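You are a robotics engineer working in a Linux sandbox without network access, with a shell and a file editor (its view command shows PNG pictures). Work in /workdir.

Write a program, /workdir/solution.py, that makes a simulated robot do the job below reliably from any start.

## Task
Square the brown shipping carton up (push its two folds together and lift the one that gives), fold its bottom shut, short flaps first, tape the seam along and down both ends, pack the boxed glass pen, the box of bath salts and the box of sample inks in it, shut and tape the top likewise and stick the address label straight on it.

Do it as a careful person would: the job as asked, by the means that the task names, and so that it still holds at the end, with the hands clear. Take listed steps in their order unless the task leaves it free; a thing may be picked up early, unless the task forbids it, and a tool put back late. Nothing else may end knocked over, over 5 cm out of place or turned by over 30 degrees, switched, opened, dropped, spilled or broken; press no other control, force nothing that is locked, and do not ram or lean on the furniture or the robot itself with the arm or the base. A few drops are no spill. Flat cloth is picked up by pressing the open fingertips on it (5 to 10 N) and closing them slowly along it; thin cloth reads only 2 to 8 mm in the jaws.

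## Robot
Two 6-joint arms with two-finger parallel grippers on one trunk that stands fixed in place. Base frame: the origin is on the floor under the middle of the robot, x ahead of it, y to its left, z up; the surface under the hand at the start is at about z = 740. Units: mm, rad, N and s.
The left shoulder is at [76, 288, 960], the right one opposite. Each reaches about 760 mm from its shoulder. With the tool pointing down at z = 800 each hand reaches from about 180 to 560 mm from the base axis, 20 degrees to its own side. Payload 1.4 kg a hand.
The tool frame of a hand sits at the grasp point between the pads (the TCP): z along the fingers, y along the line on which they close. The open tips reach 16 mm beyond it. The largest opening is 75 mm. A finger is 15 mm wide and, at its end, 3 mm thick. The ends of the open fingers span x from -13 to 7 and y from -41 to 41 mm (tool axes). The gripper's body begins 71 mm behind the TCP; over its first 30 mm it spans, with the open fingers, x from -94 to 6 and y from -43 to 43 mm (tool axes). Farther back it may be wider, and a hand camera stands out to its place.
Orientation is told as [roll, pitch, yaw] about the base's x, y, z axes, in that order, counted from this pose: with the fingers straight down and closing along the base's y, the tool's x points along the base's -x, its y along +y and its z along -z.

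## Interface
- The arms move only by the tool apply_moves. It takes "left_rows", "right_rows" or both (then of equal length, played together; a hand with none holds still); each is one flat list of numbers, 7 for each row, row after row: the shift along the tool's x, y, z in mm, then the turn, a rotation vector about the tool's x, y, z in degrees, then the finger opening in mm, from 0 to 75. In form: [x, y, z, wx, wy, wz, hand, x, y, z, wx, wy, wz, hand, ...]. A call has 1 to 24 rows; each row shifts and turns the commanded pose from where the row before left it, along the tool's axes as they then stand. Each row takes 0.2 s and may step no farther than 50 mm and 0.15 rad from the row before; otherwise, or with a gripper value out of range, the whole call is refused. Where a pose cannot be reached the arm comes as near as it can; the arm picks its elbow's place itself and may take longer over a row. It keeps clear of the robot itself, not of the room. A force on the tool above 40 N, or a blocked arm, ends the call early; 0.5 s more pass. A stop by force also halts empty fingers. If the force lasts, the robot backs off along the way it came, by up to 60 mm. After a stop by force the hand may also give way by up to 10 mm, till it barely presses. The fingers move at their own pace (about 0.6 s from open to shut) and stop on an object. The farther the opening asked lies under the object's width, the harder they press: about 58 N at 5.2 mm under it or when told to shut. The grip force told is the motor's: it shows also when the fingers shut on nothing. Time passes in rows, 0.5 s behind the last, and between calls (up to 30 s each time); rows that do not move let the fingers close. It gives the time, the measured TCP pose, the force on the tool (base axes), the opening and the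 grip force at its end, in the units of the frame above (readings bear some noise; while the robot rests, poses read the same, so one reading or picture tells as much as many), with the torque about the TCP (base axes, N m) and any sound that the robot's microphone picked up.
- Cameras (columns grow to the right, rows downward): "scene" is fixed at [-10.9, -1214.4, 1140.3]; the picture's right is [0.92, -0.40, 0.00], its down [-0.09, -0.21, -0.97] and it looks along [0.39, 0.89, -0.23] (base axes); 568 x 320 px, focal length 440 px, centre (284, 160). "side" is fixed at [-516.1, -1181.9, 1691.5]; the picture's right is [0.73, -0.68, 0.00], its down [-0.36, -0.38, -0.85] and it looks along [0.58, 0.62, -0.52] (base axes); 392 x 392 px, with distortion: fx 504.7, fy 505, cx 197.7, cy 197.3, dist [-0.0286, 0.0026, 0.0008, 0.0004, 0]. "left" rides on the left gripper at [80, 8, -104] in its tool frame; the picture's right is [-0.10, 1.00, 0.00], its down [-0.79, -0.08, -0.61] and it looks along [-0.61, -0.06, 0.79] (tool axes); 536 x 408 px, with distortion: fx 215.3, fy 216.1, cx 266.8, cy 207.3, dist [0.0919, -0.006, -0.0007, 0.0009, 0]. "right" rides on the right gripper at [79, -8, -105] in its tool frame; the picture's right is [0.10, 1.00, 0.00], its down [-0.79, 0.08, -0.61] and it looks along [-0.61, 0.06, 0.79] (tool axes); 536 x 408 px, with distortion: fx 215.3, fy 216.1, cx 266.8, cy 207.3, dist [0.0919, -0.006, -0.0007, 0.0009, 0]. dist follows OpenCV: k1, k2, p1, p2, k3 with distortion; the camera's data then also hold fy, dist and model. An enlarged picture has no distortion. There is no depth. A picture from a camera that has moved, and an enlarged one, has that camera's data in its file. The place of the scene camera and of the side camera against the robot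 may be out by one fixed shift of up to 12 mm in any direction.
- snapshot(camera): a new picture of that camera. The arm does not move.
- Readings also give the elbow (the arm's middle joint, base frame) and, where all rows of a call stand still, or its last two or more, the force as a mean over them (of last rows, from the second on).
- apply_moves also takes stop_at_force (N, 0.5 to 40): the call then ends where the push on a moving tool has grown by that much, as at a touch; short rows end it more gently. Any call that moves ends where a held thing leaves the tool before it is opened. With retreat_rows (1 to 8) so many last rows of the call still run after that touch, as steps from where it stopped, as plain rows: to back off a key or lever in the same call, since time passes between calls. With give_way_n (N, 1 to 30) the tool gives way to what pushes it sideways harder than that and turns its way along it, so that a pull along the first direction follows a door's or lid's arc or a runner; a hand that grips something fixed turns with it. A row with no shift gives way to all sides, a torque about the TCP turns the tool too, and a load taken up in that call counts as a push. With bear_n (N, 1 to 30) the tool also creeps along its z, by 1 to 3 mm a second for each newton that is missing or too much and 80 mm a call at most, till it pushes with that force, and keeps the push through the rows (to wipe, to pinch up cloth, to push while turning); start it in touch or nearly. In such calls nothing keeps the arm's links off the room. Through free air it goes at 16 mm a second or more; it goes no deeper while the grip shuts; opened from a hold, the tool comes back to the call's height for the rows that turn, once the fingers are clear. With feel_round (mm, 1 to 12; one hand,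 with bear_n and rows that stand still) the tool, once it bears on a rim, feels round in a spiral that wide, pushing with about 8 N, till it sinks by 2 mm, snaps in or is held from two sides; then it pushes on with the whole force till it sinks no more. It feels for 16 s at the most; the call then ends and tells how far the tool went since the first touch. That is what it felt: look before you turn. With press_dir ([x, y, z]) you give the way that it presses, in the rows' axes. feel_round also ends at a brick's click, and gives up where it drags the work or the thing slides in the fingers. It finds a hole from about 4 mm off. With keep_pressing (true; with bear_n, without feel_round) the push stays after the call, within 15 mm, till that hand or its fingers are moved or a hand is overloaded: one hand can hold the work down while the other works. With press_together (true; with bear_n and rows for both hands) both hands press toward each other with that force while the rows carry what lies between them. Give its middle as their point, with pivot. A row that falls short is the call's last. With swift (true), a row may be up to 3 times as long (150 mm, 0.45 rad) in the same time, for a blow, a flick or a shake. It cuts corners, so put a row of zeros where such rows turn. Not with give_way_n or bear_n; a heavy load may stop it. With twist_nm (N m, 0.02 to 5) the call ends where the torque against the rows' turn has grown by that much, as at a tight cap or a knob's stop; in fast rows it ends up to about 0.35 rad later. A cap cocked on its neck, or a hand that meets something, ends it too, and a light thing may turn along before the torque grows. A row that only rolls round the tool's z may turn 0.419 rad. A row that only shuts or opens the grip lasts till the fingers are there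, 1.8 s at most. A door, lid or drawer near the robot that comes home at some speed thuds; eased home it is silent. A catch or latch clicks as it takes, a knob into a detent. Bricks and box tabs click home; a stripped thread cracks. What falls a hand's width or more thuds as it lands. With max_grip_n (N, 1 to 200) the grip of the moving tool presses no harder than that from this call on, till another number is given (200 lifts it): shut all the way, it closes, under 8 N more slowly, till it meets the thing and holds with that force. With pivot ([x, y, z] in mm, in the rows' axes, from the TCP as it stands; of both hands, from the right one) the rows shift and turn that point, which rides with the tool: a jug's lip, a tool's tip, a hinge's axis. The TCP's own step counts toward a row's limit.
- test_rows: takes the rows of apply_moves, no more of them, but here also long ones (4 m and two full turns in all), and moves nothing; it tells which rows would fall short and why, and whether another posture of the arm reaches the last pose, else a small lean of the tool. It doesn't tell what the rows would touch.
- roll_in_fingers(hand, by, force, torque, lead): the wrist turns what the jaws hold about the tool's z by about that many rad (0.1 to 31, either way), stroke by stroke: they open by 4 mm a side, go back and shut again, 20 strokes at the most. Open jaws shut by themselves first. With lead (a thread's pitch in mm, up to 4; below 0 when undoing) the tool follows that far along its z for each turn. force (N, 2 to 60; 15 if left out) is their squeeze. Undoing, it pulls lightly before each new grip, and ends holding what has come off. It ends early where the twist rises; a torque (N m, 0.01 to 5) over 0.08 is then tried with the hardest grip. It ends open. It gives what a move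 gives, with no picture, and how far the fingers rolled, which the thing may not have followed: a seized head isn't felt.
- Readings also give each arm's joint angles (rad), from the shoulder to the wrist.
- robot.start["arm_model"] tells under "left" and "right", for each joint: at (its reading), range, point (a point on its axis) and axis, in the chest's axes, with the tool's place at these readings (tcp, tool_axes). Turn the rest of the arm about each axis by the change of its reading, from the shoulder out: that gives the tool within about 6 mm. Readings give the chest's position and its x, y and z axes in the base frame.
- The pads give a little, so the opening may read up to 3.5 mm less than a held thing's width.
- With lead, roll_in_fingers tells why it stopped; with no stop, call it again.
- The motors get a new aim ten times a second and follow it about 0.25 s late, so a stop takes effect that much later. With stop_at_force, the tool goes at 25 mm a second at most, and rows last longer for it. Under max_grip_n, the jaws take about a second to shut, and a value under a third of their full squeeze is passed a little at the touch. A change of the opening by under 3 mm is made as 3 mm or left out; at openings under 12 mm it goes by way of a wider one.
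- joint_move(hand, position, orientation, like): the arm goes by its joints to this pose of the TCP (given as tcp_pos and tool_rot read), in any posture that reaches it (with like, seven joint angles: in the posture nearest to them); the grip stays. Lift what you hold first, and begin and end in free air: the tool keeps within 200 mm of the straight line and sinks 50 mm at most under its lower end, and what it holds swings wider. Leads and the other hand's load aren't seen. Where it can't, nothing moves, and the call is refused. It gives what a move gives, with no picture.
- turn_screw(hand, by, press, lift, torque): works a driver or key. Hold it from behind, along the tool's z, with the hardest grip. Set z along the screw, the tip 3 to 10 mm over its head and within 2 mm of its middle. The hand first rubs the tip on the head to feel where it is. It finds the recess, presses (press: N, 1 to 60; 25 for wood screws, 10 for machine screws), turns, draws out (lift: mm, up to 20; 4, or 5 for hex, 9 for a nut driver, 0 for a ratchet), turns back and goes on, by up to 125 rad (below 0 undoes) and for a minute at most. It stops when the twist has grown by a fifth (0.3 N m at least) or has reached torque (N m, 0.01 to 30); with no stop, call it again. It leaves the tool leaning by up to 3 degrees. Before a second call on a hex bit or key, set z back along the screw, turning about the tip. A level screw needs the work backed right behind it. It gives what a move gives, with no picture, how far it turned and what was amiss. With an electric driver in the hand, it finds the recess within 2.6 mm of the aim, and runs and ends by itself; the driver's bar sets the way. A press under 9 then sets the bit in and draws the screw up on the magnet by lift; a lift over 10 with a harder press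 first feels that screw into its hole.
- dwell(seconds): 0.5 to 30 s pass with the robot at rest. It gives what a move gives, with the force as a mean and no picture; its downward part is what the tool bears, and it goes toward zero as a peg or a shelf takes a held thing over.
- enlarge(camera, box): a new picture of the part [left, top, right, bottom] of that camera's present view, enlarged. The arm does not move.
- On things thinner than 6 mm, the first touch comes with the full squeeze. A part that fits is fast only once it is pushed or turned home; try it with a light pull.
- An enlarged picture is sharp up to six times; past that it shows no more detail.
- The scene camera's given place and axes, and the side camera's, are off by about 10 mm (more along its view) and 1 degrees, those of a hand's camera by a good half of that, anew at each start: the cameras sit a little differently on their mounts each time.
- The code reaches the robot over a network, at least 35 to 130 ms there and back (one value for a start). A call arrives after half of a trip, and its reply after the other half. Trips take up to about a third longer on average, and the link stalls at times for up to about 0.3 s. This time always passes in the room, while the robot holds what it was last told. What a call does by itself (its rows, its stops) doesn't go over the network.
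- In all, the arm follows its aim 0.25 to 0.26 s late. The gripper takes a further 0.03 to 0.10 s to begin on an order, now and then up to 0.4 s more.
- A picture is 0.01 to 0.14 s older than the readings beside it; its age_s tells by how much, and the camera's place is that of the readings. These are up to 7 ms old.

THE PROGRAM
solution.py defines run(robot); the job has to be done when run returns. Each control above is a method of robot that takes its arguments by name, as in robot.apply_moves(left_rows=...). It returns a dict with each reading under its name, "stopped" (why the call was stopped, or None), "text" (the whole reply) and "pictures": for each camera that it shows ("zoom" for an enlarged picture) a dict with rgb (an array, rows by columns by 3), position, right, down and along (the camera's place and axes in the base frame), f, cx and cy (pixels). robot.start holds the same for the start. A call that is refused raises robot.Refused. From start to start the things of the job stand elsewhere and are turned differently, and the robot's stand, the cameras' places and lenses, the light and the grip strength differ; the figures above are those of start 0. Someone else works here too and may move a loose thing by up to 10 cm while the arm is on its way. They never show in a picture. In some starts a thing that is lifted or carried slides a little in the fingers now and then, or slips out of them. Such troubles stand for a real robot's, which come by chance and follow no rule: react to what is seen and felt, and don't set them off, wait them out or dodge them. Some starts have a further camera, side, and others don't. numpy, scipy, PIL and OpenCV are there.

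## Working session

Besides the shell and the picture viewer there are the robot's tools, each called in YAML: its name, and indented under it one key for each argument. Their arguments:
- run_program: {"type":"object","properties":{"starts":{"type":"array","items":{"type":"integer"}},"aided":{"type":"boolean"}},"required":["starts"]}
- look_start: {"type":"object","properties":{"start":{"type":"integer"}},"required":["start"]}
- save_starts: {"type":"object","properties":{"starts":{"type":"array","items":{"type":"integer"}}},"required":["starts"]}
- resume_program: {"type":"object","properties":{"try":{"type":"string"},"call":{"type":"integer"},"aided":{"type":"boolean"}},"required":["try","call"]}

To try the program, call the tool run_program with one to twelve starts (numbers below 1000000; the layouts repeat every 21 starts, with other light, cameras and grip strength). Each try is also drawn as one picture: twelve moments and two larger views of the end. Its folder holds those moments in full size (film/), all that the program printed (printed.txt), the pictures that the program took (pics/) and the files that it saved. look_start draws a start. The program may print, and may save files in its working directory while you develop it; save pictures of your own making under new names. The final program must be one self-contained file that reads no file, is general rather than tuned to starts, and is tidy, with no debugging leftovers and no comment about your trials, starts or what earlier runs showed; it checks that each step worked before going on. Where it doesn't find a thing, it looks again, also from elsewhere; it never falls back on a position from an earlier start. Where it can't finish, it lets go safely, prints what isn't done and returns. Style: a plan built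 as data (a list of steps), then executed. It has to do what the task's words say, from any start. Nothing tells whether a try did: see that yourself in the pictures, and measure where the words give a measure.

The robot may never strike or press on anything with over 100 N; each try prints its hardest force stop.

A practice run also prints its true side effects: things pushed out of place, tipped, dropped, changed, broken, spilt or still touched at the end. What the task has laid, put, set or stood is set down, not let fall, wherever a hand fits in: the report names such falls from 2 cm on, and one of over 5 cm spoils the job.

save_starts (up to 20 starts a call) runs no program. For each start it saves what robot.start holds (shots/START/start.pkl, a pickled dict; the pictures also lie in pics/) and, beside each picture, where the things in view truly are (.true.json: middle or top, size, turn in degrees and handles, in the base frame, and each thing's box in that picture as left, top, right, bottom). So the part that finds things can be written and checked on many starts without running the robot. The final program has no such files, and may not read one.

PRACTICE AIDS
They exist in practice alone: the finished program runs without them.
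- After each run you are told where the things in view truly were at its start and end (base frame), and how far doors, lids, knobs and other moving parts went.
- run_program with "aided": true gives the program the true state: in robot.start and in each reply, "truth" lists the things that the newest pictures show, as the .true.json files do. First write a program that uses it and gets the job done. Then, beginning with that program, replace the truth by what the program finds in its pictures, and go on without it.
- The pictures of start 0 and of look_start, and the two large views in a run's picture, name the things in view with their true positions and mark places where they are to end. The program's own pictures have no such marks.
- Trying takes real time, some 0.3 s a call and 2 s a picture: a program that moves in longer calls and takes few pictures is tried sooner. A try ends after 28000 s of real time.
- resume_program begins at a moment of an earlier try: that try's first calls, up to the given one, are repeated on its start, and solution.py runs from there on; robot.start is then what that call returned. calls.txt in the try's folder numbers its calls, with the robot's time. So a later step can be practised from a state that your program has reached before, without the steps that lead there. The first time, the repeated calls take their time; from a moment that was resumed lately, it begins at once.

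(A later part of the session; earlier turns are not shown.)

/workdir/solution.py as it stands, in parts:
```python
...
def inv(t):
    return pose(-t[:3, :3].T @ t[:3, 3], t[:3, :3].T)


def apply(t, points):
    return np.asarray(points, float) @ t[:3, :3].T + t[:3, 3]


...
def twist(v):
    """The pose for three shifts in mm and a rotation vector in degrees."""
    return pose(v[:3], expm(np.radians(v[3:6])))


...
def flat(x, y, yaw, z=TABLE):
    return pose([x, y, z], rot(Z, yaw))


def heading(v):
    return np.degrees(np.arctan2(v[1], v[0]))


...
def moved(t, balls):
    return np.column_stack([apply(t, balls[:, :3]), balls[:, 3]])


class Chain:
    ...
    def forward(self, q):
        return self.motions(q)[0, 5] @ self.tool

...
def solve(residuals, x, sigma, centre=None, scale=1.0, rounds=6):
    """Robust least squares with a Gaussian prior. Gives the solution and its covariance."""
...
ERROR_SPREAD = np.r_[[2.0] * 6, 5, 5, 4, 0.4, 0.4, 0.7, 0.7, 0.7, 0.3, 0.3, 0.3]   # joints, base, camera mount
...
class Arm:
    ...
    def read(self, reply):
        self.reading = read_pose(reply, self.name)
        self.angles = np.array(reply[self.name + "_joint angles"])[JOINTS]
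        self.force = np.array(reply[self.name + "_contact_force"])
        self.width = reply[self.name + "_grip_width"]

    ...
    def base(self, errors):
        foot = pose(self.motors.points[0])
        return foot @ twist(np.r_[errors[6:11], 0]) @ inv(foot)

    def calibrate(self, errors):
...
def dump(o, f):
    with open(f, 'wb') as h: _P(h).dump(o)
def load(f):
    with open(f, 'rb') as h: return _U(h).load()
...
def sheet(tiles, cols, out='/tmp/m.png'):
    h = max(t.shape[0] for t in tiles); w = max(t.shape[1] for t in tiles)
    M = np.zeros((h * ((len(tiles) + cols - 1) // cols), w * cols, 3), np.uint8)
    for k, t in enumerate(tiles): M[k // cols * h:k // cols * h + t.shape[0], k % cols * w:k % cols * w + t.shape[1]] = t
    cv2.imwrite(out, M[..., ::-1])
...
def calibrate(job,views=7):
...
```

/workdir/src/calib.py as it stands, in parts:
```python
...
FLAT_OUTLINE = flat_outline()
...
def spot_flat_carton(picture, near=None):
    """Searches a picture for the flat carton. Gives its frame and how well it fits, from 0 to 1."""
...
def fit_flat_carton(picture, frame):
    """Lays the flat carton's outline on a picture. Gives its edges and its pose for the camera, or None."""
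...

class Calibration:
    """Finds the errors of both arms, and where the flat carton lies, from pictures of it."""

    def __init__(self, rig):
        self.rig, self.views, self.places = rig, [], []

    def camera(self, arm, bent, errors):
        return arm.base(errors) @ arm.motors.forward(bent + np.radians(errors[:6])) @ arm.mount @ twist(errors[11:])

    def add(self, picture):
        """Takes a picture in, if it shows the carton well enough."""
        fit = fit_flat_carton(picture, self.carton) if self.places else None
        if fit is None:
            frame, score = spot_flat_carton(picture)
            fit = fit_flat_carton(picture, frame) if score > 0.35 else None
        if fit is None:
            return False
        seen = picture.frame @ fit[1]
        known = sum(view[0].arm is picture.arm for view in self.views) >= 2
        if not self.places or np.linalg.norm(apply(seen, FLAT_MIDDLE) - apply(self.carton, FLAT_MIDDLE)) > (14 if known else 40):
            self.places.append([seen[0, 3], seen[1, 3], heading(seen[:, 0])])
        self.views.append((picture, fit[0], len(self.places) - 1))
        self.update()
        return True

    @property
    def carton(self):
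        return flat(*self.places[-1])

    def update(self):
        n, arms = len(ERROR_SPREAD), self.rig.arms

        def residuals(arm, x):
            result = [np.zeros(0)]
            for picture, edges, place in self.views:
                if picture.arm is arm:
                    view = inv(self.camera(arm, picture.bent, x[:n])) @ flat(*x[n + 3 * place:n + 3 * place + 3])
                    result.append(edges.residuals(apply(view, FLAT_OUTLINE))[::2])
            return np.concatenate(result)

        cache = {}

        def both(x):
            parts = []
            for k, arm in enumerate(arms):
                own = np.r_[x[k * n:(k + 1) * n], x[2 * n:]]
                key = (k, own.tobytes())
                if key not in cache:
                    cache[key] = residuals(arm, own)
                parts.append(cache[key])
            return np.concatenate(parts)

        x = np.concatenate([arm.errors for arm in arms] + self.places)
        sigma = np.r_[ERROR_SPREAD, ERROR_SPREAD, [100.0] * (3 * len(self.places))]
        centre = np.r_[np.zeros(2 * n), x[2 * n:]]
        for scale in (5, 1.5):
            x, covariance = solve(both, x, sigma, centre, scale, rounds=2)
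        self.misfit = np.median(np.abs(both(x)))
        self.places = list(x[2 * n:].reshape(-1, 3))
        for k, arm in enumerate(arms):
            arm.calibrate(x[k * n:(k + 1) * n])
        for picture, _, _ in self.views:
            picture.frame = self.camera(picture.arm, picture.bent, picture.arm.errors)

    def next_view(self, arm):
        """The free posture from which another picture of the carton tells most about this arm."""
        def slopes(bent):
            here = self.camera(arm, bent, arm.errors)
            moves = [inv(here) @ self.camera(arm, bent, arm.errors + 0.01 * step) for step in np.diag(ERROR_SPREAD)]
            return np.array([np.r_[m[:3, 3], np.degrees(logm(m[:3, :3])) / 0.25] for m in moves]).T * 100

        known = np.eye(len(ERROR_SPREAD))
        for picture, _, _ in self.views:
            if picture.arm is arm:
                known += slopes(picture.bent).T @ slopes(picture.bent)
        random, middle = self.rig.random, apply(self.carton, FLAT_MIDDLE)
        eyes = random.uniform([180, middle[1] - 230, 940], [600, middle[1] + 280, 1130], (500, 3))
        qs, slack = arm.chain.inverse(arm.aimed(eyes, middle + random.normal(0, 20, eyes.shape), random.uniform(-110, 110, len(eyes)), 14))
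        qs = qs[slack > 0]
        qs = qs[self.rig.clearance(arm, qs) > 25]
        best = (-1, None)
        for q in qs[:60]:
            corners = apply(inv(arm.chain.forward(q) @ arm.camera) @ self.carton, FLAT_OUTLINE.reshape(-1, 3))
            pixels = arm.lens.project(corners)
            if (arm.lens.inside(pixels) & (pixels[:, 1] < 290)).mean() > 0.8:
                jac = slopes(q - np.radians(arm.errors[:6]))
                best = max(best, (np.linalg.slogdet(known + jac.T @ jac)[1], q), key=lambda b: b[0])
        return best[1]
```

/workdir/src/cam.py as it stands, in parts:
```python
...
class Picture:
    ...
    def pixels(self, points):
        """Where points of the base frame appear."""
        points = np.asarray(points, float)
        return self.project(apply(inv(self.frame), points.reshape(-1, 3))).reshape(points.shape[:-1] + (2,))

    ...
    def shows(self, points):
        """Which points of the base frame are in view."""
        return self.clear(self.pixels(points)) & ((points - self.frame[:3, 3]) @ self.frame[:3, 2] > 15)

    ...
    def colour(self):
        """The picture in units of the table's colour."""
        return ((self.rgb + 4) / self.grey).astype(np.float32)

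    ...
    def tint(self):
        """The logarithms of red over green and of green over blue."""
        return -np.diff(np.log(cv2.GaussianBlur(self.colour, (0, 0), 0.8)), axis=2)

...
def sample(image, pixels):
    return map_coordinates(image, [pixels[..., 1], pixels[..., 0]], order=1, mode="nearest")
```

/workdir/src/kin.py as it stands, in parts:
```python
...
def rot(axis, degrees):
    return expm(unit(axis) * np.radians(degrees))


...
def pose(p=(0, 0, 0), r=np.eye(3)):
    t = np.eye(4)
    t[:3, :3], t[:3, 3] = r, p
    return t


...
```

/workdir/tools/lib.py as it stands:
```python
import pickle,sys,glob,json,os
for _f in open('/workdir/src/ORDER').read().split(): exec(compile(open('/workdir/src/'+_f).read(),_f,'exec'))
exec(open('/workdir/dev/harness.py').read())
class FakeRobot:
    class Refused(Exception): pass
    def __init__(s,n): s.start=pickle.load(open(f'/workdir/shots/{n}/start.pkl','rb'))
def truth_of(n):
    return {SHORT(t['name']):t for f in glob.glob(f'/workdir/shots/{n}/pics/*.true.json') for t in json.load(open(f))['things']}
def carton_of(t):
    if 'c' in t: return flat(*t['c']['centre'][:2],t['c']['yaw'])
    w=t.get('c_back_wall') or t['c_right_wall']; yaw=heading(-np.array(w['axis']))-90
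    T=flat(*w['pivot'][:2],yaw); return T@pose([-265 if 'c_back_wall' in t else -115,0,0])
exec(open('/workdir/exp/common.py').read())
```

run_program:
  starts: [0,7,9,15]
  aided: true

```text
start 0: the program ran to its end; ended at 98 s after 46 calls; force stops 0; side effects: none; picture: runs/056_start0/film.png
truly, at the start (base frame, mm): brown shipping carton middle [401.0, -168.0, 742.0], turned -86.0 degrees; boxed glass pen middle [242.0, 63.0, 756.0], turned -83.0 degrees; brown shipping carton inside top [352.0, -172.0, 818.0], turned -86.0 degrees; box of bath salts middle [381.0, 147.0, 760.0], turned -46.0 degrees; box of sample inks middle [416.0, 22.0, 762.0], turned 27.0 degrees; address label middle [534.0, 62.0, 815.0], turned -78.0 degrees; brown shipping carton back bottom flap middle [319.0, -325.0, 751.0], turned to 0.0 degrees (shut 90.0, open 0.0); brown shipping carton back wall middle [413.0, -317.0, 751.0], turned to 178.0 degrees (shut 90.0, open 0.0); brown shipping carton front bottom flap middle [308.0, -175.0, 742.0], turned to 0.0 degrees (shut 90.0, open 0.0); brown shipping carton right bottom flap middle [326.0, -364.0, 744.0], turned to -0.0 degrees (shut 90.0, open 0.0); brown shipping carton left bottom flap middle [308.0, -135.0, 748.0], turned to 0.0 degrees (shut 90.0, open 0.0); brown shipping carton right wall middle [416.0, -357.0, 744.0], turned to 2.0 degrees (shut 90.0, open 0.0); brown shipping carton left wall middle [398.0, -128.0, 748.0], turned to 2.0 degrees (shut 90.0, open 0.0); brown shipping carton back top flap middle [506.0, -310.0, 751.0], turned to 0.0 degrees (shut 90.0, open 0.0); brown shipping carton front top flap middle [495.0, -161.0, 742.0], turned to 0.0 degrees (shut 90.0, open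 0.0); brown shipping carton right top flap middle [506.0, -350.0, 744.0], turned to -0.0 degrees (shut 90.0, open 0.0)
truly, at the end (base frame, mm): brown shipping carton middle [401.0, -168.0, 742.0], turned -86.0 degrees; boxed glass pen middle [242.0, 63.0, 756.0], turned -83.0 degrees; brown shipping carton inside top [352.0, -172.0, 818.0], turned -86.0 degrees; box of bath salts middle [381.0, 147.0, 760.0], turned -46.0 degrees; box of sample inks middle [416.0, 22.0, 762.0], turned 27.0 degrees; address label middle [534.0, 62.0, 815.0], turned -78.0 degrees; red tape gun middle [402.0, -633.0, 769.0], turned 5.0 degrees; brown shipping carton left wall middle [398.0, -128.0, 748.0], turned to 2.0 degrees (shut 90.0, open 0.0); label feeder middle [560.0, 68.0, 777.0], turned -78.0 degrees; brown shipping carton left bottom flap middle [308.0, -135.0, 748.0], turned to 0.0 degrees (shut 90.0, open 0.0); brown shipping carton left top flap middle [488.0, -121.0, 748.0], turned to 0.0 degrees (shut 90.0, open 0.0); brown shipping carton front bottom flap middle [308.0, -175.0, 742.0], turned to 0.0 degrees (shut 90.0, open 0.0); brown shipping carton right wall middle [416.0, -357.0, 744.0], turned to 2.0 degrees (shut 90.0, open 0.0); brown shipping carton right bottom flap middle [326.0, -364.0, 744.0], turned to -0.0 degrees (shut 90.0, open 0.0); brown shipping carton front top flap middle [495.0, -161.0, 742.0], turned to 0.0 degrees (shut 90.0, open 0.0); brown shipping carton back wall middle [413.0, -317.0, 751.0], turned to 178.0 degrees (shut 90.0, open 0.0)
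truly, parts that move: brown shipping carton back bottom flap turns from 90 (shut) to 0 (open) degrees: 0 at the start, 0 to 0 on the way, 0 at the end; brown shipping carton back wall turns from 90 (shut) to 0 (open) degrees: 178 at the start, 178 to 178 on the way, 178 at the end; brown shipping carton front bottom flap turns from 90 (shut) to 0 (open) degrees: 0 at the start, 0 to 0 on the way, 0 at the end; brown shipping carton right bottom flap turns from 90 (shut) to 0 (open) degrees: -0 at the start, -0 to -0 on the way, -0 at the end; brown shipping carton left bottom flap turns from 90 (shut) to 0 (open) degrees: 0 at the start, 0 to 0 on the way, 0 at the end; brown shipping carton right wall turns from 90 (shut) to 0 (open) degrees: 2 at the start, 2 to 2 on the way, 2 at the end; brown shipping carton left wall turns from 90 (shut) to 0 (open) degrees: 2 at the start, 2 to 2 on the way, 2 at the end; brown shipping carton back top flap turns from 90 (shut) to 0 (open) degrees: 0 at the start, 0 to 0 on the way, 0 at the end
mount True
mount True
right True 0.18 [array([ 396.4, -164.1,  -83.6]), array([ 396.5, -160.4,  -83. ])]
right True 0.22 [array([ 397.5, -159.2,  -83.8]), array([ 395.1, -159.9,  -83.5])]
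right True 0.3 [array([ 398.2, -158.6,  -84. ]), array([ 394.5, -159.4,  -83.7])]
right False 0.3 [array([ 398.2, -158.6,  -84. ]), array([ 394.5, -159.4,  -83.7])]
right True 0.3 [array([ 398.3, -159.4,  -84. ]), array([ 394.4, -159.2,  -83.7])]
right True 0.39 [array([ 397.6, -159.7,  -84. ]), array([ 394.3, -159.3,  -83.7])]
right False 0.39 [array([ 397.6, -159.7,  -84. ]), array([ 394.3, -159.3,  -83.7])]
[-0.  -0.2  0.8 -0.9 -4.1 -0.8  0.1 -3.3  3.6 -0.1 -0.2 -0.  -0.2  0.   0.2 -0.3 -0.2]
left True 0.38 [array([ 395.1, -154.1,  -83.6]), array([ 391.8, -153.7,  -83.3])]
left True 0.38 [array([ 395.4, -155.2,  -83.7]), array([ 392.1, -154.8,  -83.4])]
left True 0.36 [array([ 395.6, -155.2,  -83.8]), array([ 392.3, -154.8,  -83.4])]
left True 0.4 [array([ 396.5, -157.1,  -84. ]), array([ 393.2, -156.7,  -83.7])]
left True 0.41 [array([ 396.8, -157.3,  -84.1]), array([ 393.5, -156.9,  -83.8])]
left True 0.41 [array([ 396.4, -157.1,  -84. ]), array([ 393.2, -156.7,  -83.7])]
left True 0.39 [array([ 396.2, -156.8,  -83.9]), array([ 392.9, -156.4,  -83.6])]
[-1.4  0.4 -0.4  4.9 -0.3 -4.8  0.9  1.7 -2.9  0.2 -0.5 -0.   0.1  0.4  0.1 -0.1  0.1]
CHECKPOINT 46 survey

start 7: the program ran to its end; ended at 95 s after 43 calls; force stops 0; side effects: none; picture: runs/056_start7/film.png
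truly, at the start (base frame, mm): brown shipping carton middle [513.0, -252.0, 742.0], turned -68.0 degrees; boxed glass pen middle [379.0, 36.0, 756.0], turned -112.0 degrees; brown shipping carton inside top [467.0, -270.0, 818.0], turned -68.0 degrees; box of bath salts middle [510.0, -34.0, 760.0], turned 12.0 degrees; box of sample inks middle [633.0, 122.0, 762.0], turned 91.0 degrees; address label middle [616.0, -28.0, 815.0], turned -89.0 degrees; brown shipping carton left bottom flap middle [414.0, -249.0, 748.0], turned to 0.0 degrees (shut 90.0, open 0.0); brown shipping carton front bottom flap middle [426.0, -287.0, 742.0], turned to 0.0 degrees (shut 90.0, open 0.0); brown shipping carton left wall middle [498.0, -214.0, 748.0], turned to 2.0 degrees (shut 90.0, open 0.0); brown shipping carton back bottom flap middle [483.0, -426.0, 751.0], turned to 0.0 degrees (shut 90.0, open 0.0); brown shipping carton left top flap middle [581.0, -180.0, 748.0], turned to 0.0 degrees (shut 90.0, open 0.0); brown shipping carton front top flap middle [600.0, -216.0, 742.0], turned to 0.0 degrees (shut 90.0, open 0.0); brown shipping carton back wall middle [570.0, -390.0, 751.0], turned to 178.0 degrees (shut 90.0, open 0.0); brown shipping carton right bottom flap middle [502.0, -462.0, 744.0], turned to -0.0 degrees (shut 90.0, open 0.0); brown shipping carton back top flap middle [657.0, -355.0, 751.0], turned to 0.0 degrees (shut 90.0, open 0.0); label feeder middle [642.0, -27.0, 777.0], turned -89.0 degrees
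truly, at the end (base frame, mm): brown shipping carton middle [513.0, -252.0, 742.0], turned -68.0 degrees; boxed glass pen middle [379.0, 36.0, 756.0], turned -112.0 degrees; brown shipping carton inside top [467.0, -270.0, 818.0], turned -68.0 degrees; box of bath salts middle [510.0, -34.0, 760.0], turned 12.0 degrees; box of sample inks middle [633.0, 122.0, 762.0], turned 91.0 degrees; address label middle [616.0, -28.0, 815.0], turned -89.0 degrees; red tape gun middle [501.0, -663.0, 769.0], turned -2.0 degrees; brown shipping carton right bottom flap middle [502.0, -462.0, 744.0], turned to -0.0 degrees (shut 90.0, open 0.0); brown shipping carton back bottom flap middle [483.0, -426.0, 751.0], turned to 0.0 degrees (shut 90.0, open 0.0); label feeder middle [642.0, -27.0, 777.0], turned -89.0 degrees; brown shipping carton back wall middle [570.0, -390.0, 751.0], turned to 178.0 degrees (shut 90.0, open 0.0); brown shipping carton left wall middle [498.0, -214.0, 748.0], turned to 2.0 degrees (shut 90.0, open 0.0); brown shipping carton left bottom flap middle [414.0, -249.0, 748.0], turned to 0.0 degrees (shut 90.0, open 0.0); brown shipping carton left top flap middle [581.0, -180.0, 748.0], turned to 0.0 degrees (shut 90.0, open 0.0); brown shipping carton front bottom flap middle [426.0, -287.0, 742.0], turned to 0.0 degrees (shut 90.0, open 0.0); brown shipping carton front top flap middle [600.0, -216.0, 742.0], turned to 0.0 degrees (shut 90.0, open 0.0)
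truly, parts that move: brown shipping carton left bottom flap turns from 90 (shut) to 0 (open) degrees: 0 at the start, 0 to 0 on the way, 0 at the end; brown shipping carton front bottom flap turns from 90 (shut) to 0 (open) degrees: 0 at the start, 0 to 0 on the way, 0 at the end; brown shipping carton left wall turns from 90 (shut) to 0 (open) degrees: 2 at the start, 2 to 2 on the way, 2 at the end; brown shipping carton back bottom flap turns from 90 (shut) to 0 (open) degrees: 0 at the start, 0 to 0 on the way, 0 at the end; brown shipping carton left top flap turns from 90 (shut) to 0 (open) degrees: 0 at the start, 0 to 0 on the way, 0 at the end; brown shipping carton front top flap turns from 90 (shut) to 0 (open) degrees: 0 at the start, 0 to 0 on the way, 0 at the end; brown shipping carton back wall turns from 90 (shut) to 0 (open) degrees: 178 at the start, 178 to 178 on the way, 178 at the end; brown shipping carton right bottom flap turns from 90 (shut) to 0 (open) degrees: -0 at the start, -0 to -0 on the way, -0 at the end
mount True
mount True
right True 0.31 [array([ 508.2, -248.5,  -65.6]), array([ 510.3, -251. ,  -66.9])]
right True 0.31 [array([ 510.4, -246.3,  -66.3]), array([ 512.5, -249.3,  -67. ])]
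right True 0.29 [array([ 510.4, -248. ,  -66.5]), array([ 512. , -248.4,  -67.3])]
right True 0.25 [array([ 510.1, -247.9,  -66.5]), array([ 512.2, -248. ,  -67.4])]
right True 0.34 [array([ 510.3, -248.6,  -66.4]), array([ 511.9, -248.5,  -67.3])]
right True 0.34 [array([ 511.6, -248.4,  -66.2]), array([ 512.1, -249.1,  -67.1])]
right True 0.51 [array([ 511.2, -247.7,  -66.2]), array([ 513.1, -248.7,  -67.1])]
[ 1.   0.   0.3 -0.9  1.3  0.8 -0.1 -1.2  2.  -0.  -0.4  0.1 -0.1  0.4  0.  -0.1 -0.1]
left True 0.47 [array([ 510.8, -248.7,  -66.4]), array([ 512.8, -249.7,  -67.3])]
left True 0.47 [array([ 510.6, -249.6,  -66.3]), array([ 512.4, -250.7,  -67.2])]
left True 0.46 [array([ 511. , -251.5,  -66.6]), array([ 512.9, -252.5,  -67.5])]
left True 0.47 [array([ 511. , -251.7,  -66.6]), array([ 512.9, -252.8,  -67.5])]
left True 0.47 [array([ 511.2, -252.5,  -66.8]), array([ 513.1, -253.5,  -67.6])]
left True 0.45 [array([ 511.2, -252.8,  -66.9]), array([ 513.2, -253.8,  -67.8])]
left True 0.45 [array([ 511.3, -253.3,  -66.9]), array([ 513.3, -254.3,  -67.8])]
[-0.4 -0.5  0.3 -1.8 -3.4 -3.7  0.5  1.4 -1.6  0.4 -0.5 -0.1 -0.1  0.2  0.4  0.   0.2]
CHECKPOINT 43 survey

start 9: the program ran to its end; ended at 94 s after 44 calls; force stops 0; side effects: none; picture: runs/056_start9/film.png
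truly, at the start (base frame, mm): brown shipping carton middle [539.0, -157.0, 742.0], turned -101.0 degrees; boxed glass pen middle [524.0, 248.0, 756.0], turned -74.0 degrees; brown shipping carton inside top [490.0, -148.0, 818.0], turned -101.0 degrees; box of bath salts middle [692.0, 233.0, 760.0], turned -124.0 degrees; box of sample inks middle [594.0, 64.0, 762.0], turned -59.0 degrees; address label middle [718.0, 73.0, 815.0], turned -112.0 degrees; brown shipping carton left bottom flap middle [458.0, -101.0, 748.0], turned to 0.0 degrees (shut 90.0, open 0.0); brown shipping carton front bottom flap middle [447.0, -139.0, 742.0], turned to 0.0 degrees (shut 90.0, open 0.0); brown shipping carton back bottom flap middle [419.0, -287.0, 751.0], turned to 0.0 degrees (shut 90.0, open 0.0); brown shipping carton right bottom flap middle [416.0, -327.0, 744.0], turned to -0.0 degrees (shut 90.0, open 0.0); brown shipping carton left wall middle [547.0, -117.0, 748.0], turned to 2.0 degrees (shut 90.0, open 0.0); brown shipping carton back wall middle [511.0, -304.0, 751.0], turned to 178.0 degrees (shut 90.0, open 0.0); brown shipping carton right wall middle [504.0, -344.0, 744.0], turned to 2.0 degrees (shut 90.0, open 0.0)
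truly, at the end (base frame, mm): brown shipping carton middle [539.0, -157.0, 742.0], turned -101.0 degrees; boxed glass pen middle [524.0, 248.0, 756.0], turned -74.0 degrees; brown shipping carton inside top [490.0, -148.0, 818.0], turned -101.0 degrees; box of bath salts middle [692.0, 233.0, 760.0], turned -124.0 degrees; box of sample inks middle [594.0, 64.0, 762.0], turned -59.0 degrees; address label middle [718.0, 73.0, 815.0], turned -112.0 degrees; brown shipping carton left bottom flap middle [458.0, -101.0, 748.0], turned to 0.0 degrees (shut 90.0, open 0.0); brown shipping carton front bottom flap middle [447.0, -139.0, 742.0], turned to 0.0 degrees (shut 90.0, open 0.0); brown shipping carton left wall middle [547.0, -117.0, 748.0], turned to 2.0 degrees (shut 90.0, open 0.0); brown shipping carton right bottom flap middle [416.0, -327.0, 744.0], turned to -0.0 degrees (shut 90.0, open 0.0); brown shipping carton right wall middle [504.0, -344.0, 744.0], turned to 2.0 degrees (shut 90.0, open 0.0); brown shipping carton back bottom flap middle [419.0, -287.0, 751.0], turned to 0.0 degrees (shut 90.0, open 0.0); brown shipping carton back wall middle [511.0, -304.0, 751.0], turned to 178.0 degrees (shut 90.0, open 0.0); brown shipping carton right top flap middle [592.0, -360.0, 744.0], turned to -0.0 degrees (shut 90.0, open 0.0); brown shipping carton left top flap middle [635.0, -134.0, 748.0], turned to 0.0 degrees (shut 90.0, open 0.0); red tape gun middle [616.0, -582.0, 769.0], turned -15.0 degrees
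truly, parts that move: brown shipping carton left bottom flap turns from 90 (shut) to 0 (open) degrees: 0 at the start, 0 to 0 on the way, 0 at the end; brown shipping carton front bottom flap turns from 90 (shut) to 0 (open) degrees: 0 at the start, 0 to 0 on the way, 0 at the end; brown shipping carton back bottom flap turns from 90 (shut) to 0 (open) degrees: 0 at the start, 0 to 0 on the way, 0 at the end; brown shipping carton right bottom flap turns from 90 (shut) to 0 (open) degrees: -0 at the start, -0 to -0 on the way, -0 at the end; brown shipping carton left wall turns from 90 (shut) to 0 (open) degrees: 2 at the start, 2 to 2 on the way, 2 at the end; brown shipping carton back wall turns from 90 (shut) to 0 (open) degrees: 178 at the start, 178 to 178 on the way, 178 at the end; brown shipping carton right wall turns from 90 (shut) to 0 (open) degrees: 2 at the start, 2 to 2 on the way, 2 at the end; brown shipping carton right top flap turns from 90 (shut) to 0 (open) degrees: -0 at the start, -0 to -0 on the way, -0 at the end
mount True
mount True
right True 0.44 [array([ 537.3, -165.5, -101.5])]
right True 0.46 [array([ 536.9, -165.4, -101.4])]
right True 0.41 [array([ 537.1, -165.7, -101.3])]
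right True 0.39 [array([ 537. , -166.2, -101.5])]
right True 0.41 [array([ 537.2, -166.5, -101.5])]
right True 0.41 [array([ 537.3, -166.5, -101.6])]
right True 0.42 [array([ 537.2, -166. , -101.5])]
[-0.  -0.2  0.6  0.2  2.3 -2.   0.  -0.  -0.5  0.  -0.8 -0.  -0.4 -0.   0.2  0.  -0. ]
left True 0.42 [array([ 537.2, -166. , -101.5]), array([ 550.7, -157.1, -101.1])]
left True 0.36 [array([ 537.2, -166. , -101.5]), array([ 551.9, -166.2, -101.9])]
left True 0.33 [array([ 537.2, -166. , -101.5]), array([ 552.4, -167.7, -101.8])]
left True 0.36 [array([ 537.2, -166. , -101.5]), array([ 552.3, -167.7, -101.5])]
left False 0.36 [array([ 537.2, -166. , -101.5]), array([ 552.3, -167.7, -101.5])]
left True 0.44 [array([ 537.2, -166. , -101.5]), array([ 548. , -169.4, -101.5])]
left True 0.45 [array([ 537.2, -166. , -101.5]), array([ 549.5, -170.6, -101.6])]
[-0.  -0.5  0.9 -5.7 -3.4  1.1 -0.   0.   2.2  0.5 -0.3 -0.  -0.3 -0.2  0.2 -0.1 -0.1]
CHECKPOINT 44 survey

start 15: the program ran to its end; ended at 81 s after 39 calls; force stops 0; side effects: none; picture: runs/056_start15/film.png
truly, at the start (base frame, mm): brown shipping carton middle [307.0, -242.0, 742.0], turned -77.0 degrees; boxed glass pen middle [266.0, 76.0, 756.0], turned 81.0 degrees; brown shipping carton inside top [258.0, -253.0, 818.0], turned -77.0 degrees; box of bath salts middle [388.0, 132.0, 760.0], turned -91.0 degrees; box of sample inks middle [385.0, -26.0, 762.0], turned -3.0 degrees; address label middle [492.0, 17.0, 815.0], turned -91.0 degrees; brown shipping carton left wall middle [297.0, -203.0, 748.0], turned to 2.0 degrees (shut 90.0, open 0.0); brown shipping carton left bottom flap middle [210.0, -224.0, 748.0], turned to 0.0 degrees (shut 90.0, open 0.0); brown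 shipping carton left top flap middle [385.0, -182.0, 748.0], turned to 0.0 degrees (shut 90.0, open 0.0); brown shipping carton front bottom flap middle [215.0, -264.0, 742.0], turned to 0.0 degrees (shut 90.0, open 0.0); brown shipping carton front top flap middle [398.0, -220.0, 742.0], turned to 0.0 degrees (shut 90.0, open 0.0); brown shipping carton back wall middle [342.0, -388.0, 751.0], turned to 178.0 degrees (shut 90.0, open 0.0); brown shipping carton back bottom flap middle [250.0, -409.0, 751.0], turned to 0.0 degrees (shut 90.0, open 0.0); brown shipping carton back top flap middle [433.0, -366.0, 751.0], turned to 0.0 degrees (shut 90.0, open 0.0); brown shipping carton right wall middle [351.0, -427.0, 744.0], turned to 2.0 degrees (shut 90.0, open 0.0); brown shipping carton right bottom flap middle [263.0, -448.0, 744.0], turned to -0.0 degrees (shut 90.0, open 0.0)
truly, at the end (base frame, mm): brown shipping carton middle [307.0, -242.0, 742.0], turned -77.0 degrees; boxed glass pen middle [266.0, 76.0, 756.0], turned 81.0 degrees; brown shipping carton inside top [258.0, -253.0, 818.0], turned -77.0 degrees; box of bath salts middle [388.0, 132.0, 760.0], turned -91.0 degrees; box of sample inks middle [385.0, -26.0, 762.0], turned -3.0 degrees; address label middle [492.0, 17.0, 815.0], turned -91.0 degrees; red tape gun middle [474.0, -673.0, 769.0], turned -5.0 degrees; brown shipping carton right top flap middle [438.0, -406.0, 744.0], turned to -0.0 degrees (shut 90.0, open 0.0); brown shipping carton right wall middle [351.0, -427.0, 744.0], turned to 2.0 degrees (shut 90.0, open 0.0); brown shipping carton back top flap middle [433.0, -366.0, 751.0], turned to 0.0 degrees (shut 90.0, open 0.0); brown shipping carton back wall middle [342.0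, -388.0, 751.0], turned to 178.0 degrees (shut 90.0, open 0.0); brown shipping carton right bottom flap middle [263.0, -448.0, 744.0], turned to -0.0 degrees (shut 90.0, open 0.0); brown shipping carton back bottom flap middle [250.0, -409.0, 751.0], turned to 0.0 degrees (shut 90.0, open 0.0); label feeder middle [518.0, 17.0, 777.0], turned -91.0 degrees; leaflet middle [731.0, -313.0, 873.0], turned -93.0 degrees; brown shipping carton front top flap middle [398.0, -220.0, 742.0], turned to 0.0 degrees (shut 90.0, open 0.0)
truly, parts that move: brown shipping carton left wall turns from 90 (shut) to 0 (open) degrees: 2 at the start, 2 to 2 on the way, 2 at the end; brown shipping carton left bottom flap turns from 90 (shut) to 0 (open) degrees: 0 at the start, 0 to 0 on the way, 0 at the end; brown shipping carton left top flap turns from 90 (shut) to 0 (open) degrees: 0 at the start, 0 to 0 on the way, 0 at the end; brown shipping carton front bottom flap turns from 90 (shut) to 0 (open) degrees: 0 at the start, 0 to 0 on the way, 0 at the end; brown shipping carton front top flap turns from 90 (shut) to 0 (open) degrees: 0 at the start, 0 to 0 on the way, 0 at the end; brown shipping carton back wall turns from 90 (shut) to 0 (open) degrees: 178 at the start, 178 to 178 on the way, 178 at the end; brown shipping carton back bottom flap turns from 90 (shut) to 0 (open) degrees: 0 at the start, 0 to 0 on the way, 0 at the end; brown shipping carton back top flap turns from 90 (shut) to 0 (open) degrees: 0 at the start, 0 to 0 on the way, 0 at the end
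mount True
mount True
right True 0.31 [array([ 304.2, -242.4,  -76.1])]
right True 0.27 [array([ 303.8, -241. ,  -76.6])]
right True 0.26 [array([ 303.9, -240.9,  -76.7])]
right True 0.25 [array([ 304.1, -240.8,  -76.7])]
right True 0.26 [array([ 304.4, -240.8,  -76.6])]
right True 0.28 [array([ 304.7, -241. ,  -76.6])]
right True 0.33 [array([ 304.6, -240.6,  -76.7])]
[-0.1 -0.1  0.2  0.1 -0.4  2.3 -0.  -0.5 -2.5 -0.1 -0.7  0.   0.1 -0.2  0.2 -0.   0. ]
left True 0.34 [array([ 304. , -240.2,  -76.6])]
left True 0.34 [array([ 303.9, -239.2,  -76.4])]
left True 0.35 [array([ 303.5, -238.8,  -76.1])]
left True 0.35 [array([ 303.5, -239.7,  -76.1])]
left True 0.33 [array([ 303.5, -239.6,  -76.1])]
left True 0.37 [array([ 303.5, -239.6,  -76.1])]
left False 0.37 [array([ 303.5, -239.6,  -76.1])]
[-0.4  0.5 -0.   1.3  0.3  0.1  0.5  1.7 -0.1  0.1 -0.6 -0.   0.  -0.1  0.1 -0.4 -0.3]
CHECKPOINT 39 survey
```

```bash
cd /workdir; ls -d runs/05[6-9]*; ls -l --time-style=full-iso runs/05[6-9]*/looks/00{02,04}* | cut -c30-
```

```text
runs/056_start0
runs/056_start15
runs/056_start7
runs/056_start9ls: cannot access 'runs/05[6-9]*/looks/0002*': No such file or directory
ls: cannot access 'runs/05[6-9]*/looks/0004*': No such file or directory
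```

```bash
cd /workdir; ls -l --time-style=full-iso runs/056*/ck_* runs/056*/solution.py | cut -c30- ; python3 - <<'P'
s=open('src/calib.py').read()
a=s.index('class Calibration:'); b=s.index('    def next_view')
s=s[:a]+'''class Calibration:
    """Finds the errors of both arms, and where the flat carton lies, from pictures of it."""

    def __init__(self, rig):
        self.rig, self.views, self.place = rig, [], None

    @property
    def carton(self):
        return flat(*self.place)

    def count(self, arm):
        return sum(picture.arm is arm for picture, _ in self.views)

    def camera(self, arm, bent, errors):
        return arm.base(errors) @ arm.motors.forward(bent + np.radians(errors[:6])) @ arm.mount @ twist(errors[11:])

    def add(self, picture):
        """Takes a picture in, if it shows the carton well. Older ones that disagree with it are dropped: it has moved."""
        fit = fit_flat_carton(picture, self.carton) if self.views else None
        if fit is None:
            frame, score = spot_flat_carton(picture)
            fit = fit_flat_carton(picture, frame) if score > 0.35 else None
        if fit is None:
            return
        seen = picture.frame @ fit[1]
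        place = np.array([seen[0, 3], seen[1, 3], heading(seen[:, 0])])
        self.views.append((picture, fit[0]))
        if len(self.views) == 1:
            self.place = place
        if self.update() > 4:
            self.views, self.place = self.views[-1:], place
            self.update()

    def misfits(self, view, errors, place):
        picture, edges = view
        return edges.residuals(apply(inv(self.camera(picture.arm, picture.bent, errors)) @ flat(*place), FLAT_OUTLINE))[::2]

    def update(self):
        """Fits all pictures anew. Gives by how many pixels the worst of them is off."""
        n, arms, cache = len(ERROR_SPREAD), self.rig.arms, {}

        def each(x):
            for k, view in enumerate(self.views):
                errors = x[:n] if view[0].arm is arms[0] else x[n:2 * n]
                key = (k, errors.tobytes(), x[-3:].tobytes())
                if key not in cache:
                    cache[key] = self.misfits(view, errors, x[-3:])
                yield cache[key]

        x = np.concatenate([arm.errors for arm in arms] + [self.place])
        sigma, centre = np.r_[ERROR_SPREAD, ERROR_SPREAD, [100.0] * 3], np.r_[np.zeros(2 * n), self.place]
        for scale in (15, 5, 1.5):
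            x, _ = solve(lambda x: np.concatenate(list(each(x))), x, sigma, centre, scale, rounds=2)
        self.place = x[-3:]
        for k, arm in enumerate(arms):
            arm.calibrate(x[k * n:(k + 1) * n])
        return max(np.median(np.abs(misfits)) for misfits in each(x))

    def correct(self, picture):
        """Places an earlier picture by what is known now."""
        picture.frame = self.camera(picture.arm, picture.bent, picture.arm.errors)

'''+s[b:].replace('for picture, _, _ in self.views','for picture, _ in self.views')
open('src/calib.py','w').write(s)
P
cat > tools/data.py <<'P'
exec(open('/workdir/tools/lib.py').read())
def survey(d,verbose=False):
    """recalibrated survey data of a run folder: job with .pics and .truth, .G"""
    f=d+'/recal.pkl'
    if os.path.exists(f) and not verbose: return load(f)
    ck=load(glob.glob(d+'/ck_*survey.pkl')[0]); job=ck['job']; job.truth=ck['truth']; rig=job.rig
    for a in rig.arms: a.calibrate(0*a.errors)
    cal=job.cal=Calibration(rig); out=[]
    for p in job.pics[:14]:
        cal.correct(p); n=len(cal.views); cal.add(p); out.append(len(cal.views))
    for p in job.pics: cal.correct(p)
    c=carton_of(job.truth); job.G=cal.carton@inv(c)
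    if verbose: print(d[-8:],out,round(cal.update(),2),cal.place-[*c[:2,3],heading(c[:,0])],*[a.errors[:11] for a in rig.arms])
    dump(job,f); return job
P
cat > /tmp/t.py <<'P'
exec(open('/workdir/tools/data.py').read())
tiles=[]
for d in sorted(glob.glob('/workdir/runs/056*')):
    t0=time.time(); job=survey(d,True); print(time.time()-t0)
    tiles+=[cv2.resize(p.rgb.astype(np.uint8),None,fx=.62,fy=.62,interpolation=cv2.INTER_AREA) for p in [job.pics[3],job.pics[10]]+job.pics[14:]]
sheet(tiles,6,'/workdir/pics/m.png')
P
python3 /tmp/t.py
```

```text
8773 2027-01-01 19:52:01.920170666 +0000 runs/056_start0/ck_0046_survey.pkl
6006 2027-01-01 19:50:52.039475910 +0000 runs/056_start0/solution.py
5179 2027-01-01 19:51:54.188170384 +0000 runs/056_start15/ck_0039_survey.pkl
6006 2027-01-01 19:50:53.016693952 +0000 runs/056_start15/solution.py
6578 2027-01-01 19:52:02.076170672 +0000 runs/056_start7/ck_0043_survey.pkl
6006 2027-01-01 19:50:52.735308059 +0000 runs/056_start7/solution.py
1457 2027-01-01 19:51:59.972170595 +0000 runs/056_start9/ck_0044_survey.pkl
6006 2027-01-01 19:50:52.867756871 +0000 runs/056_start9/solution.py
6_start0 [1, 2, 3, 3, 4, 5, 5, 5, 6, 7, 8, 9, 10, 11] 0.65 [-7.8 11.1  2.3] [-1.3  0.3 -0.3  4.8 -0.3 -4.8  0.8  1.7 -2.5  0.3 -0.4] [ 0.1 -0.4  0.9 -0.8 -4.1 -0.7 -0.8 -1.7  3.6 -0.1 -0.1]
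3.3927347660064697
_start15 [1, 2, 3, 4, 5, 6, 7, 8, 9, 10, 11, 12, 13, 13] 0.66 [-2.6  1.9  0.4] [-0.5  0.2  0.   1.5  0.4 -0.6  0.2  0.1 -0.5  0.1 -0.2] [-0.1 -0.1  0.3 -0.1 -0.4  2.3 -0.2 -0.1 -1.8 -0.1 -0.7]
3.6781177520751953
6_start7 [1, 2, 3, 4, 5, 6, 7, 8, 9, 10, 11, 12, 13, 14] 1.07 [ 1.1 -3.4 -0.3] [-0.5 -0.6  0.5 -1.9 -3.3 -4.5  0.3 -0.7 -2.2  0.1 -0.2] [-0.1  0.   0.3 -0.9  1.3  0.9 -0.3  0.7  1.8 -0.  -0.4]
3.653353214263916
6_start9 [1, 2, 3, 4, 5, 6, 7, 8, 9, 10, 11, 11, 12, 13] 0.91 [  1.9 -19.7  -1.5] [ 0.9 -0.5  0.9 -5.7 -3.4  1.1 -1.2  1.4  2.2  0.5 -0.3] [-1.1 -0.1  0.6  0.2  2.3 -2.1  1.2 -1.4 -0.2  0.1 -0.8]
3.128448963165283
```

View /workdir/pics/m.png

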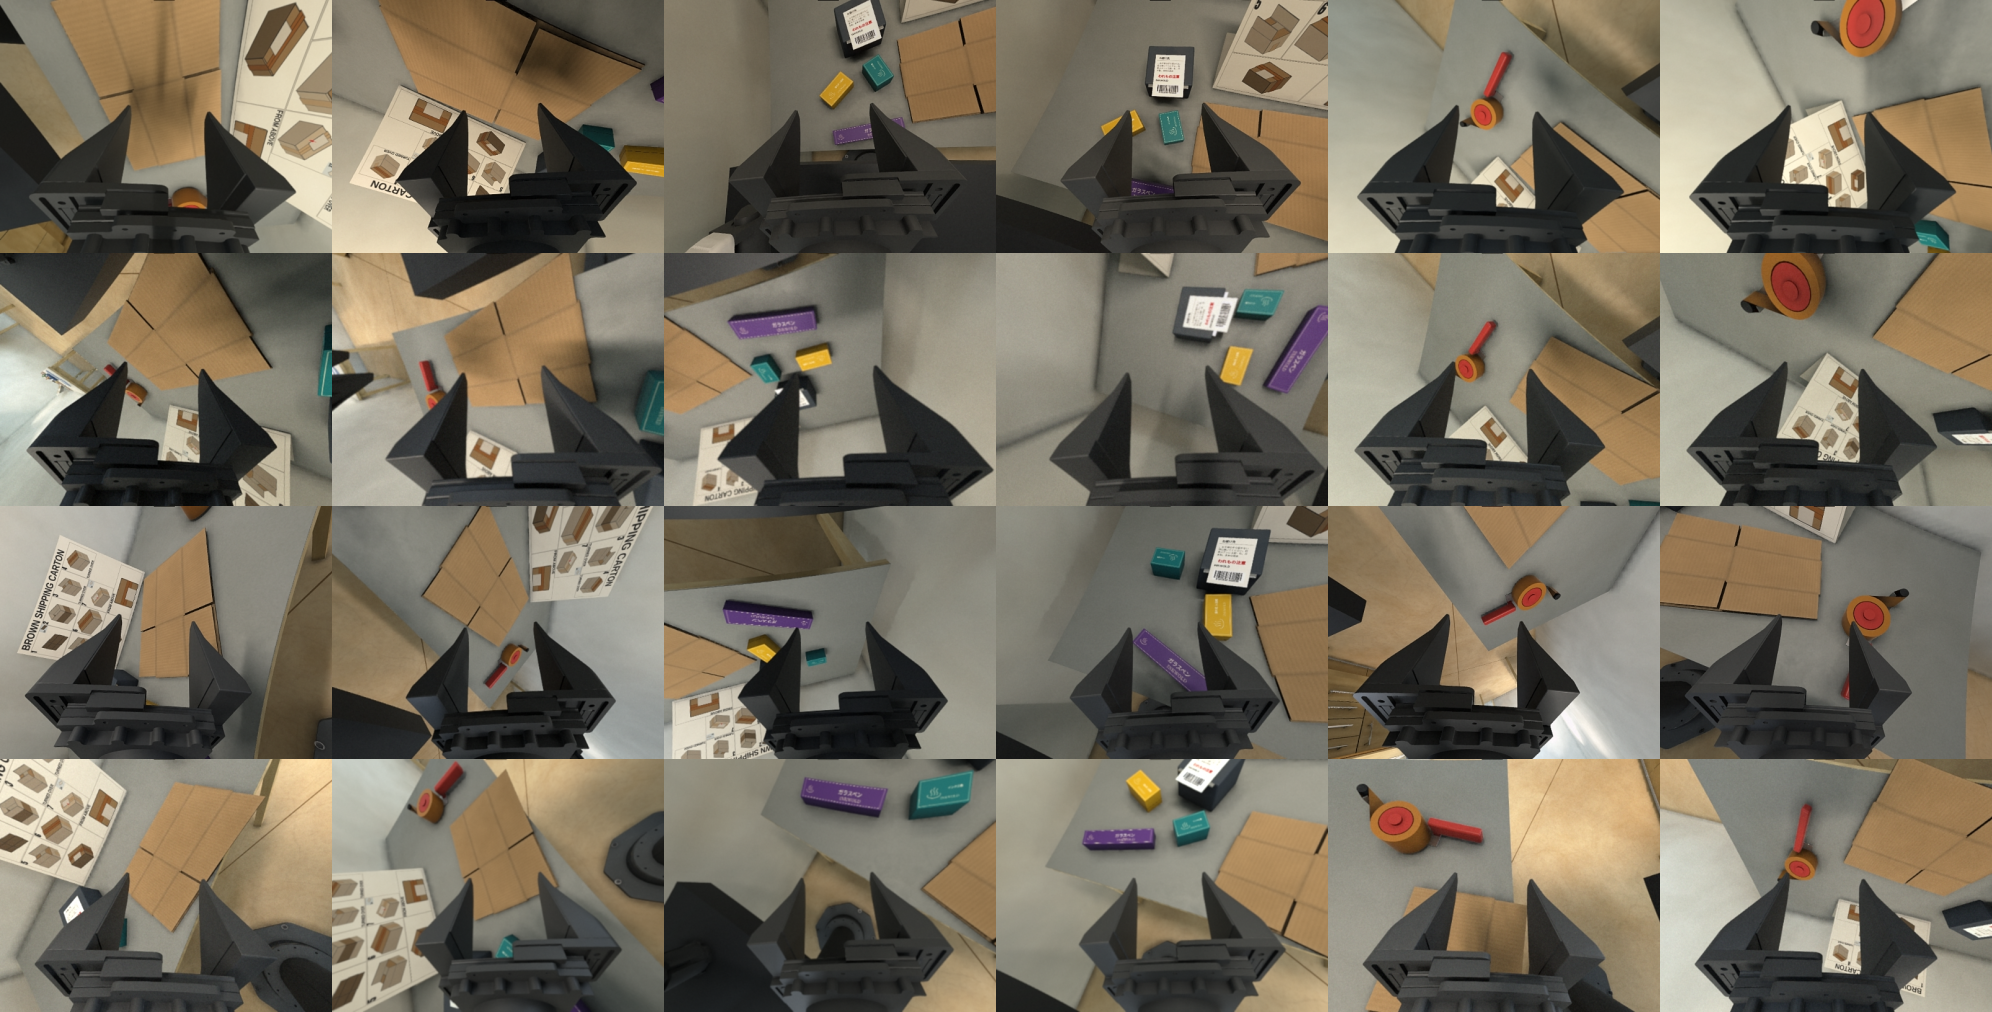

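```bash
cd /workdir && cat > /tmp/t.py <<'P'
exec(open('/workdir/tools/data.py').read())
np.set_printoptions(precision=2)
R={}
for d in sorted(glob.glob('/workdir/runs/056*')):
    job=survey(d); T=lambda k:job.G@pose(job.truth[k]['centre'],rot(Z,job.truth[k]['yaw']))
    g=np.mgrid[-1:1:7j,-1:1:7j].reshape(2,-1).T; top=lambda a,b,z:np.column_stack([g*[a,b],np.full(len(g),z)])
    ring=lambda r,z:np.array([[39+r*np.cos(a),8+r*np.sin(a),z] for a in np.linspace(0,6.2,30)])
    S={'pen':apply(T('pen'),top(90,14,16)),'salts':apply(T('bath_salts'),top(40,18,20)),'inks':apply(T('sample_inks'),top(30,16,22)),'card':apply(job.cal.carton,top(90,40,8)),
       'hub':apply(T('red_tape_gun'),ring(22,26)),'roll':apply(T('red_tape_gun'),ring(47,24)),'handle':apply(T('red_tape_gun'),top(50,3,16)+[-90,-17,0]),'label':apply(T('address_label'),top(33,50,0)),'feeder':apply(T('label_feeder'),top(4,40,37)+[50,0,0]),'floor':top(80,100,0)+[300,-800,0]}
    for k,P in S.items():
        for p in job.pics:
            s=p.shows(P)
            if s.mean()>.6:
                px=p.pixels(P[s]); t=np.array([np.median(sample(p.tint[...,i],px)) for i in (0,1)]); R.setdefault(k,[]).append([*t,heading(t),np.hypot(*t),np.median(sample(p.colour.mean(2),px))])
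for k,v in R.items(): v=np.array(v); print(k,len(v),'med',np.median(v,0),'p10',np.percentile(v,10,0),'p90',np.percentile(v,90,0))
# gun geometry from a rectified view
tiles=[]
for d,k in (('056_start9',16),('056_start15',17),('056_start7',17)):
    job=survey('/workdir/runs/'+d); p=job.pics[k]; T=job.G@pose(job.truth['red_tape_gun']['centre'],rot(Z,job.truth['red_tape_gun']['yaw']))
    for z in (16,26):
        xs,ys=np.meshgrid(np.arange(-170,170,.5),np.arange(80,-80,-.5)); px=p.pixels(apply(T,np.stack([xs,ys,np.full_like(xs,z)],-1))).astype(np.float32)
        im=cv2.remap(p.rgb.astype(np.uint8),px[...,0],px[...,1],cv2.INTER_CUBIC); f=lambda x,y:(int((x+170)*2),int((80-y)*2))
        cv2.circle(im,f(39,8),72,(255,255,255),1); cv2.circle(im,f(39,8),108,(255,255,255),1); cv2.rectangle(im,f(-153,-6),f(-20,-28),(255,255,255),1); tiles.append(im)
sheet(tiles,2,'/workdir/pics/m.png')
P
python3 /tmp/t.py
```

```text
pen 11 med [  0.32  -0.62 -62.05   0.7    0.75] p10 [  0.27  -0.74 -62.7    0.58   0.66] p90 [  0.4   -0.51 -61.24   0.84   0.78]
salts 11 med [ 0.22  1.13 78.3   1.15  1.16] p10 [ 0.21  0.84 76.01  0.86  1.1 ] p90 [ 0.24  1.2  79.08  1.22  1.21]
inks 19 med [  -0.82   -0.05 -176.25    0.82    0.78] p10 [  -0.97   -0.06 -176.69    0.65    0.7 ] p90 [  -0.65   -0.04 -175.63    0.97    0.86]
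card 63 med [ 0.22  0.29 53.35  0.36  0.96] p10 [ 0.21  0.28 52.34  0.35  0.88] p90 [ 0.22  0.3  54.82  0.37  1.03]
hub 35 med [0.91 0.06 4.15 0.92 0.77] p10 [0.64 0.02 1.12 0.64 0.7 ] p90 [1.09 0.11 6.96 1.09 0.92]
roll 35 med [ 0.38  0.44 47.61  0.58  0.91] p10 [ 0.31  0.24 35.88  0.4   0.83] p90 [ 0.42  0.68 59.18  0.79  1.03]
handle 21 med [0.72 0.01 0.85 0.72 0.79] p10 [ 0.58 -0.02 -2.13  0.58  0.74] p90 [1.02 0.06 3.15 1.02 0.91]
label 12 med [  0.    -0.04 -89.22   0.04   1.76] p10 [  -0.01   -0.05 -103.76    0.02    1.64] p90 [  0.02  -0.02 -49.89   0.05   1.97]
feeder 21 med [  -0.06   -0.11 -119.76    0.13    0.58] p10 [  -0.09   -0.13 -125.21    0.09    0.55] p90 [  -0.03   -0.08 -110.76    0.15    0.66]
floor 39 med [ 0.12  0.2  54.25  0.23  0.95] p10 [  -0.01   -0.01 -129.52    0.01    0.76] p90 [  0.22   0.3  124.02   0.37   1.06]
```

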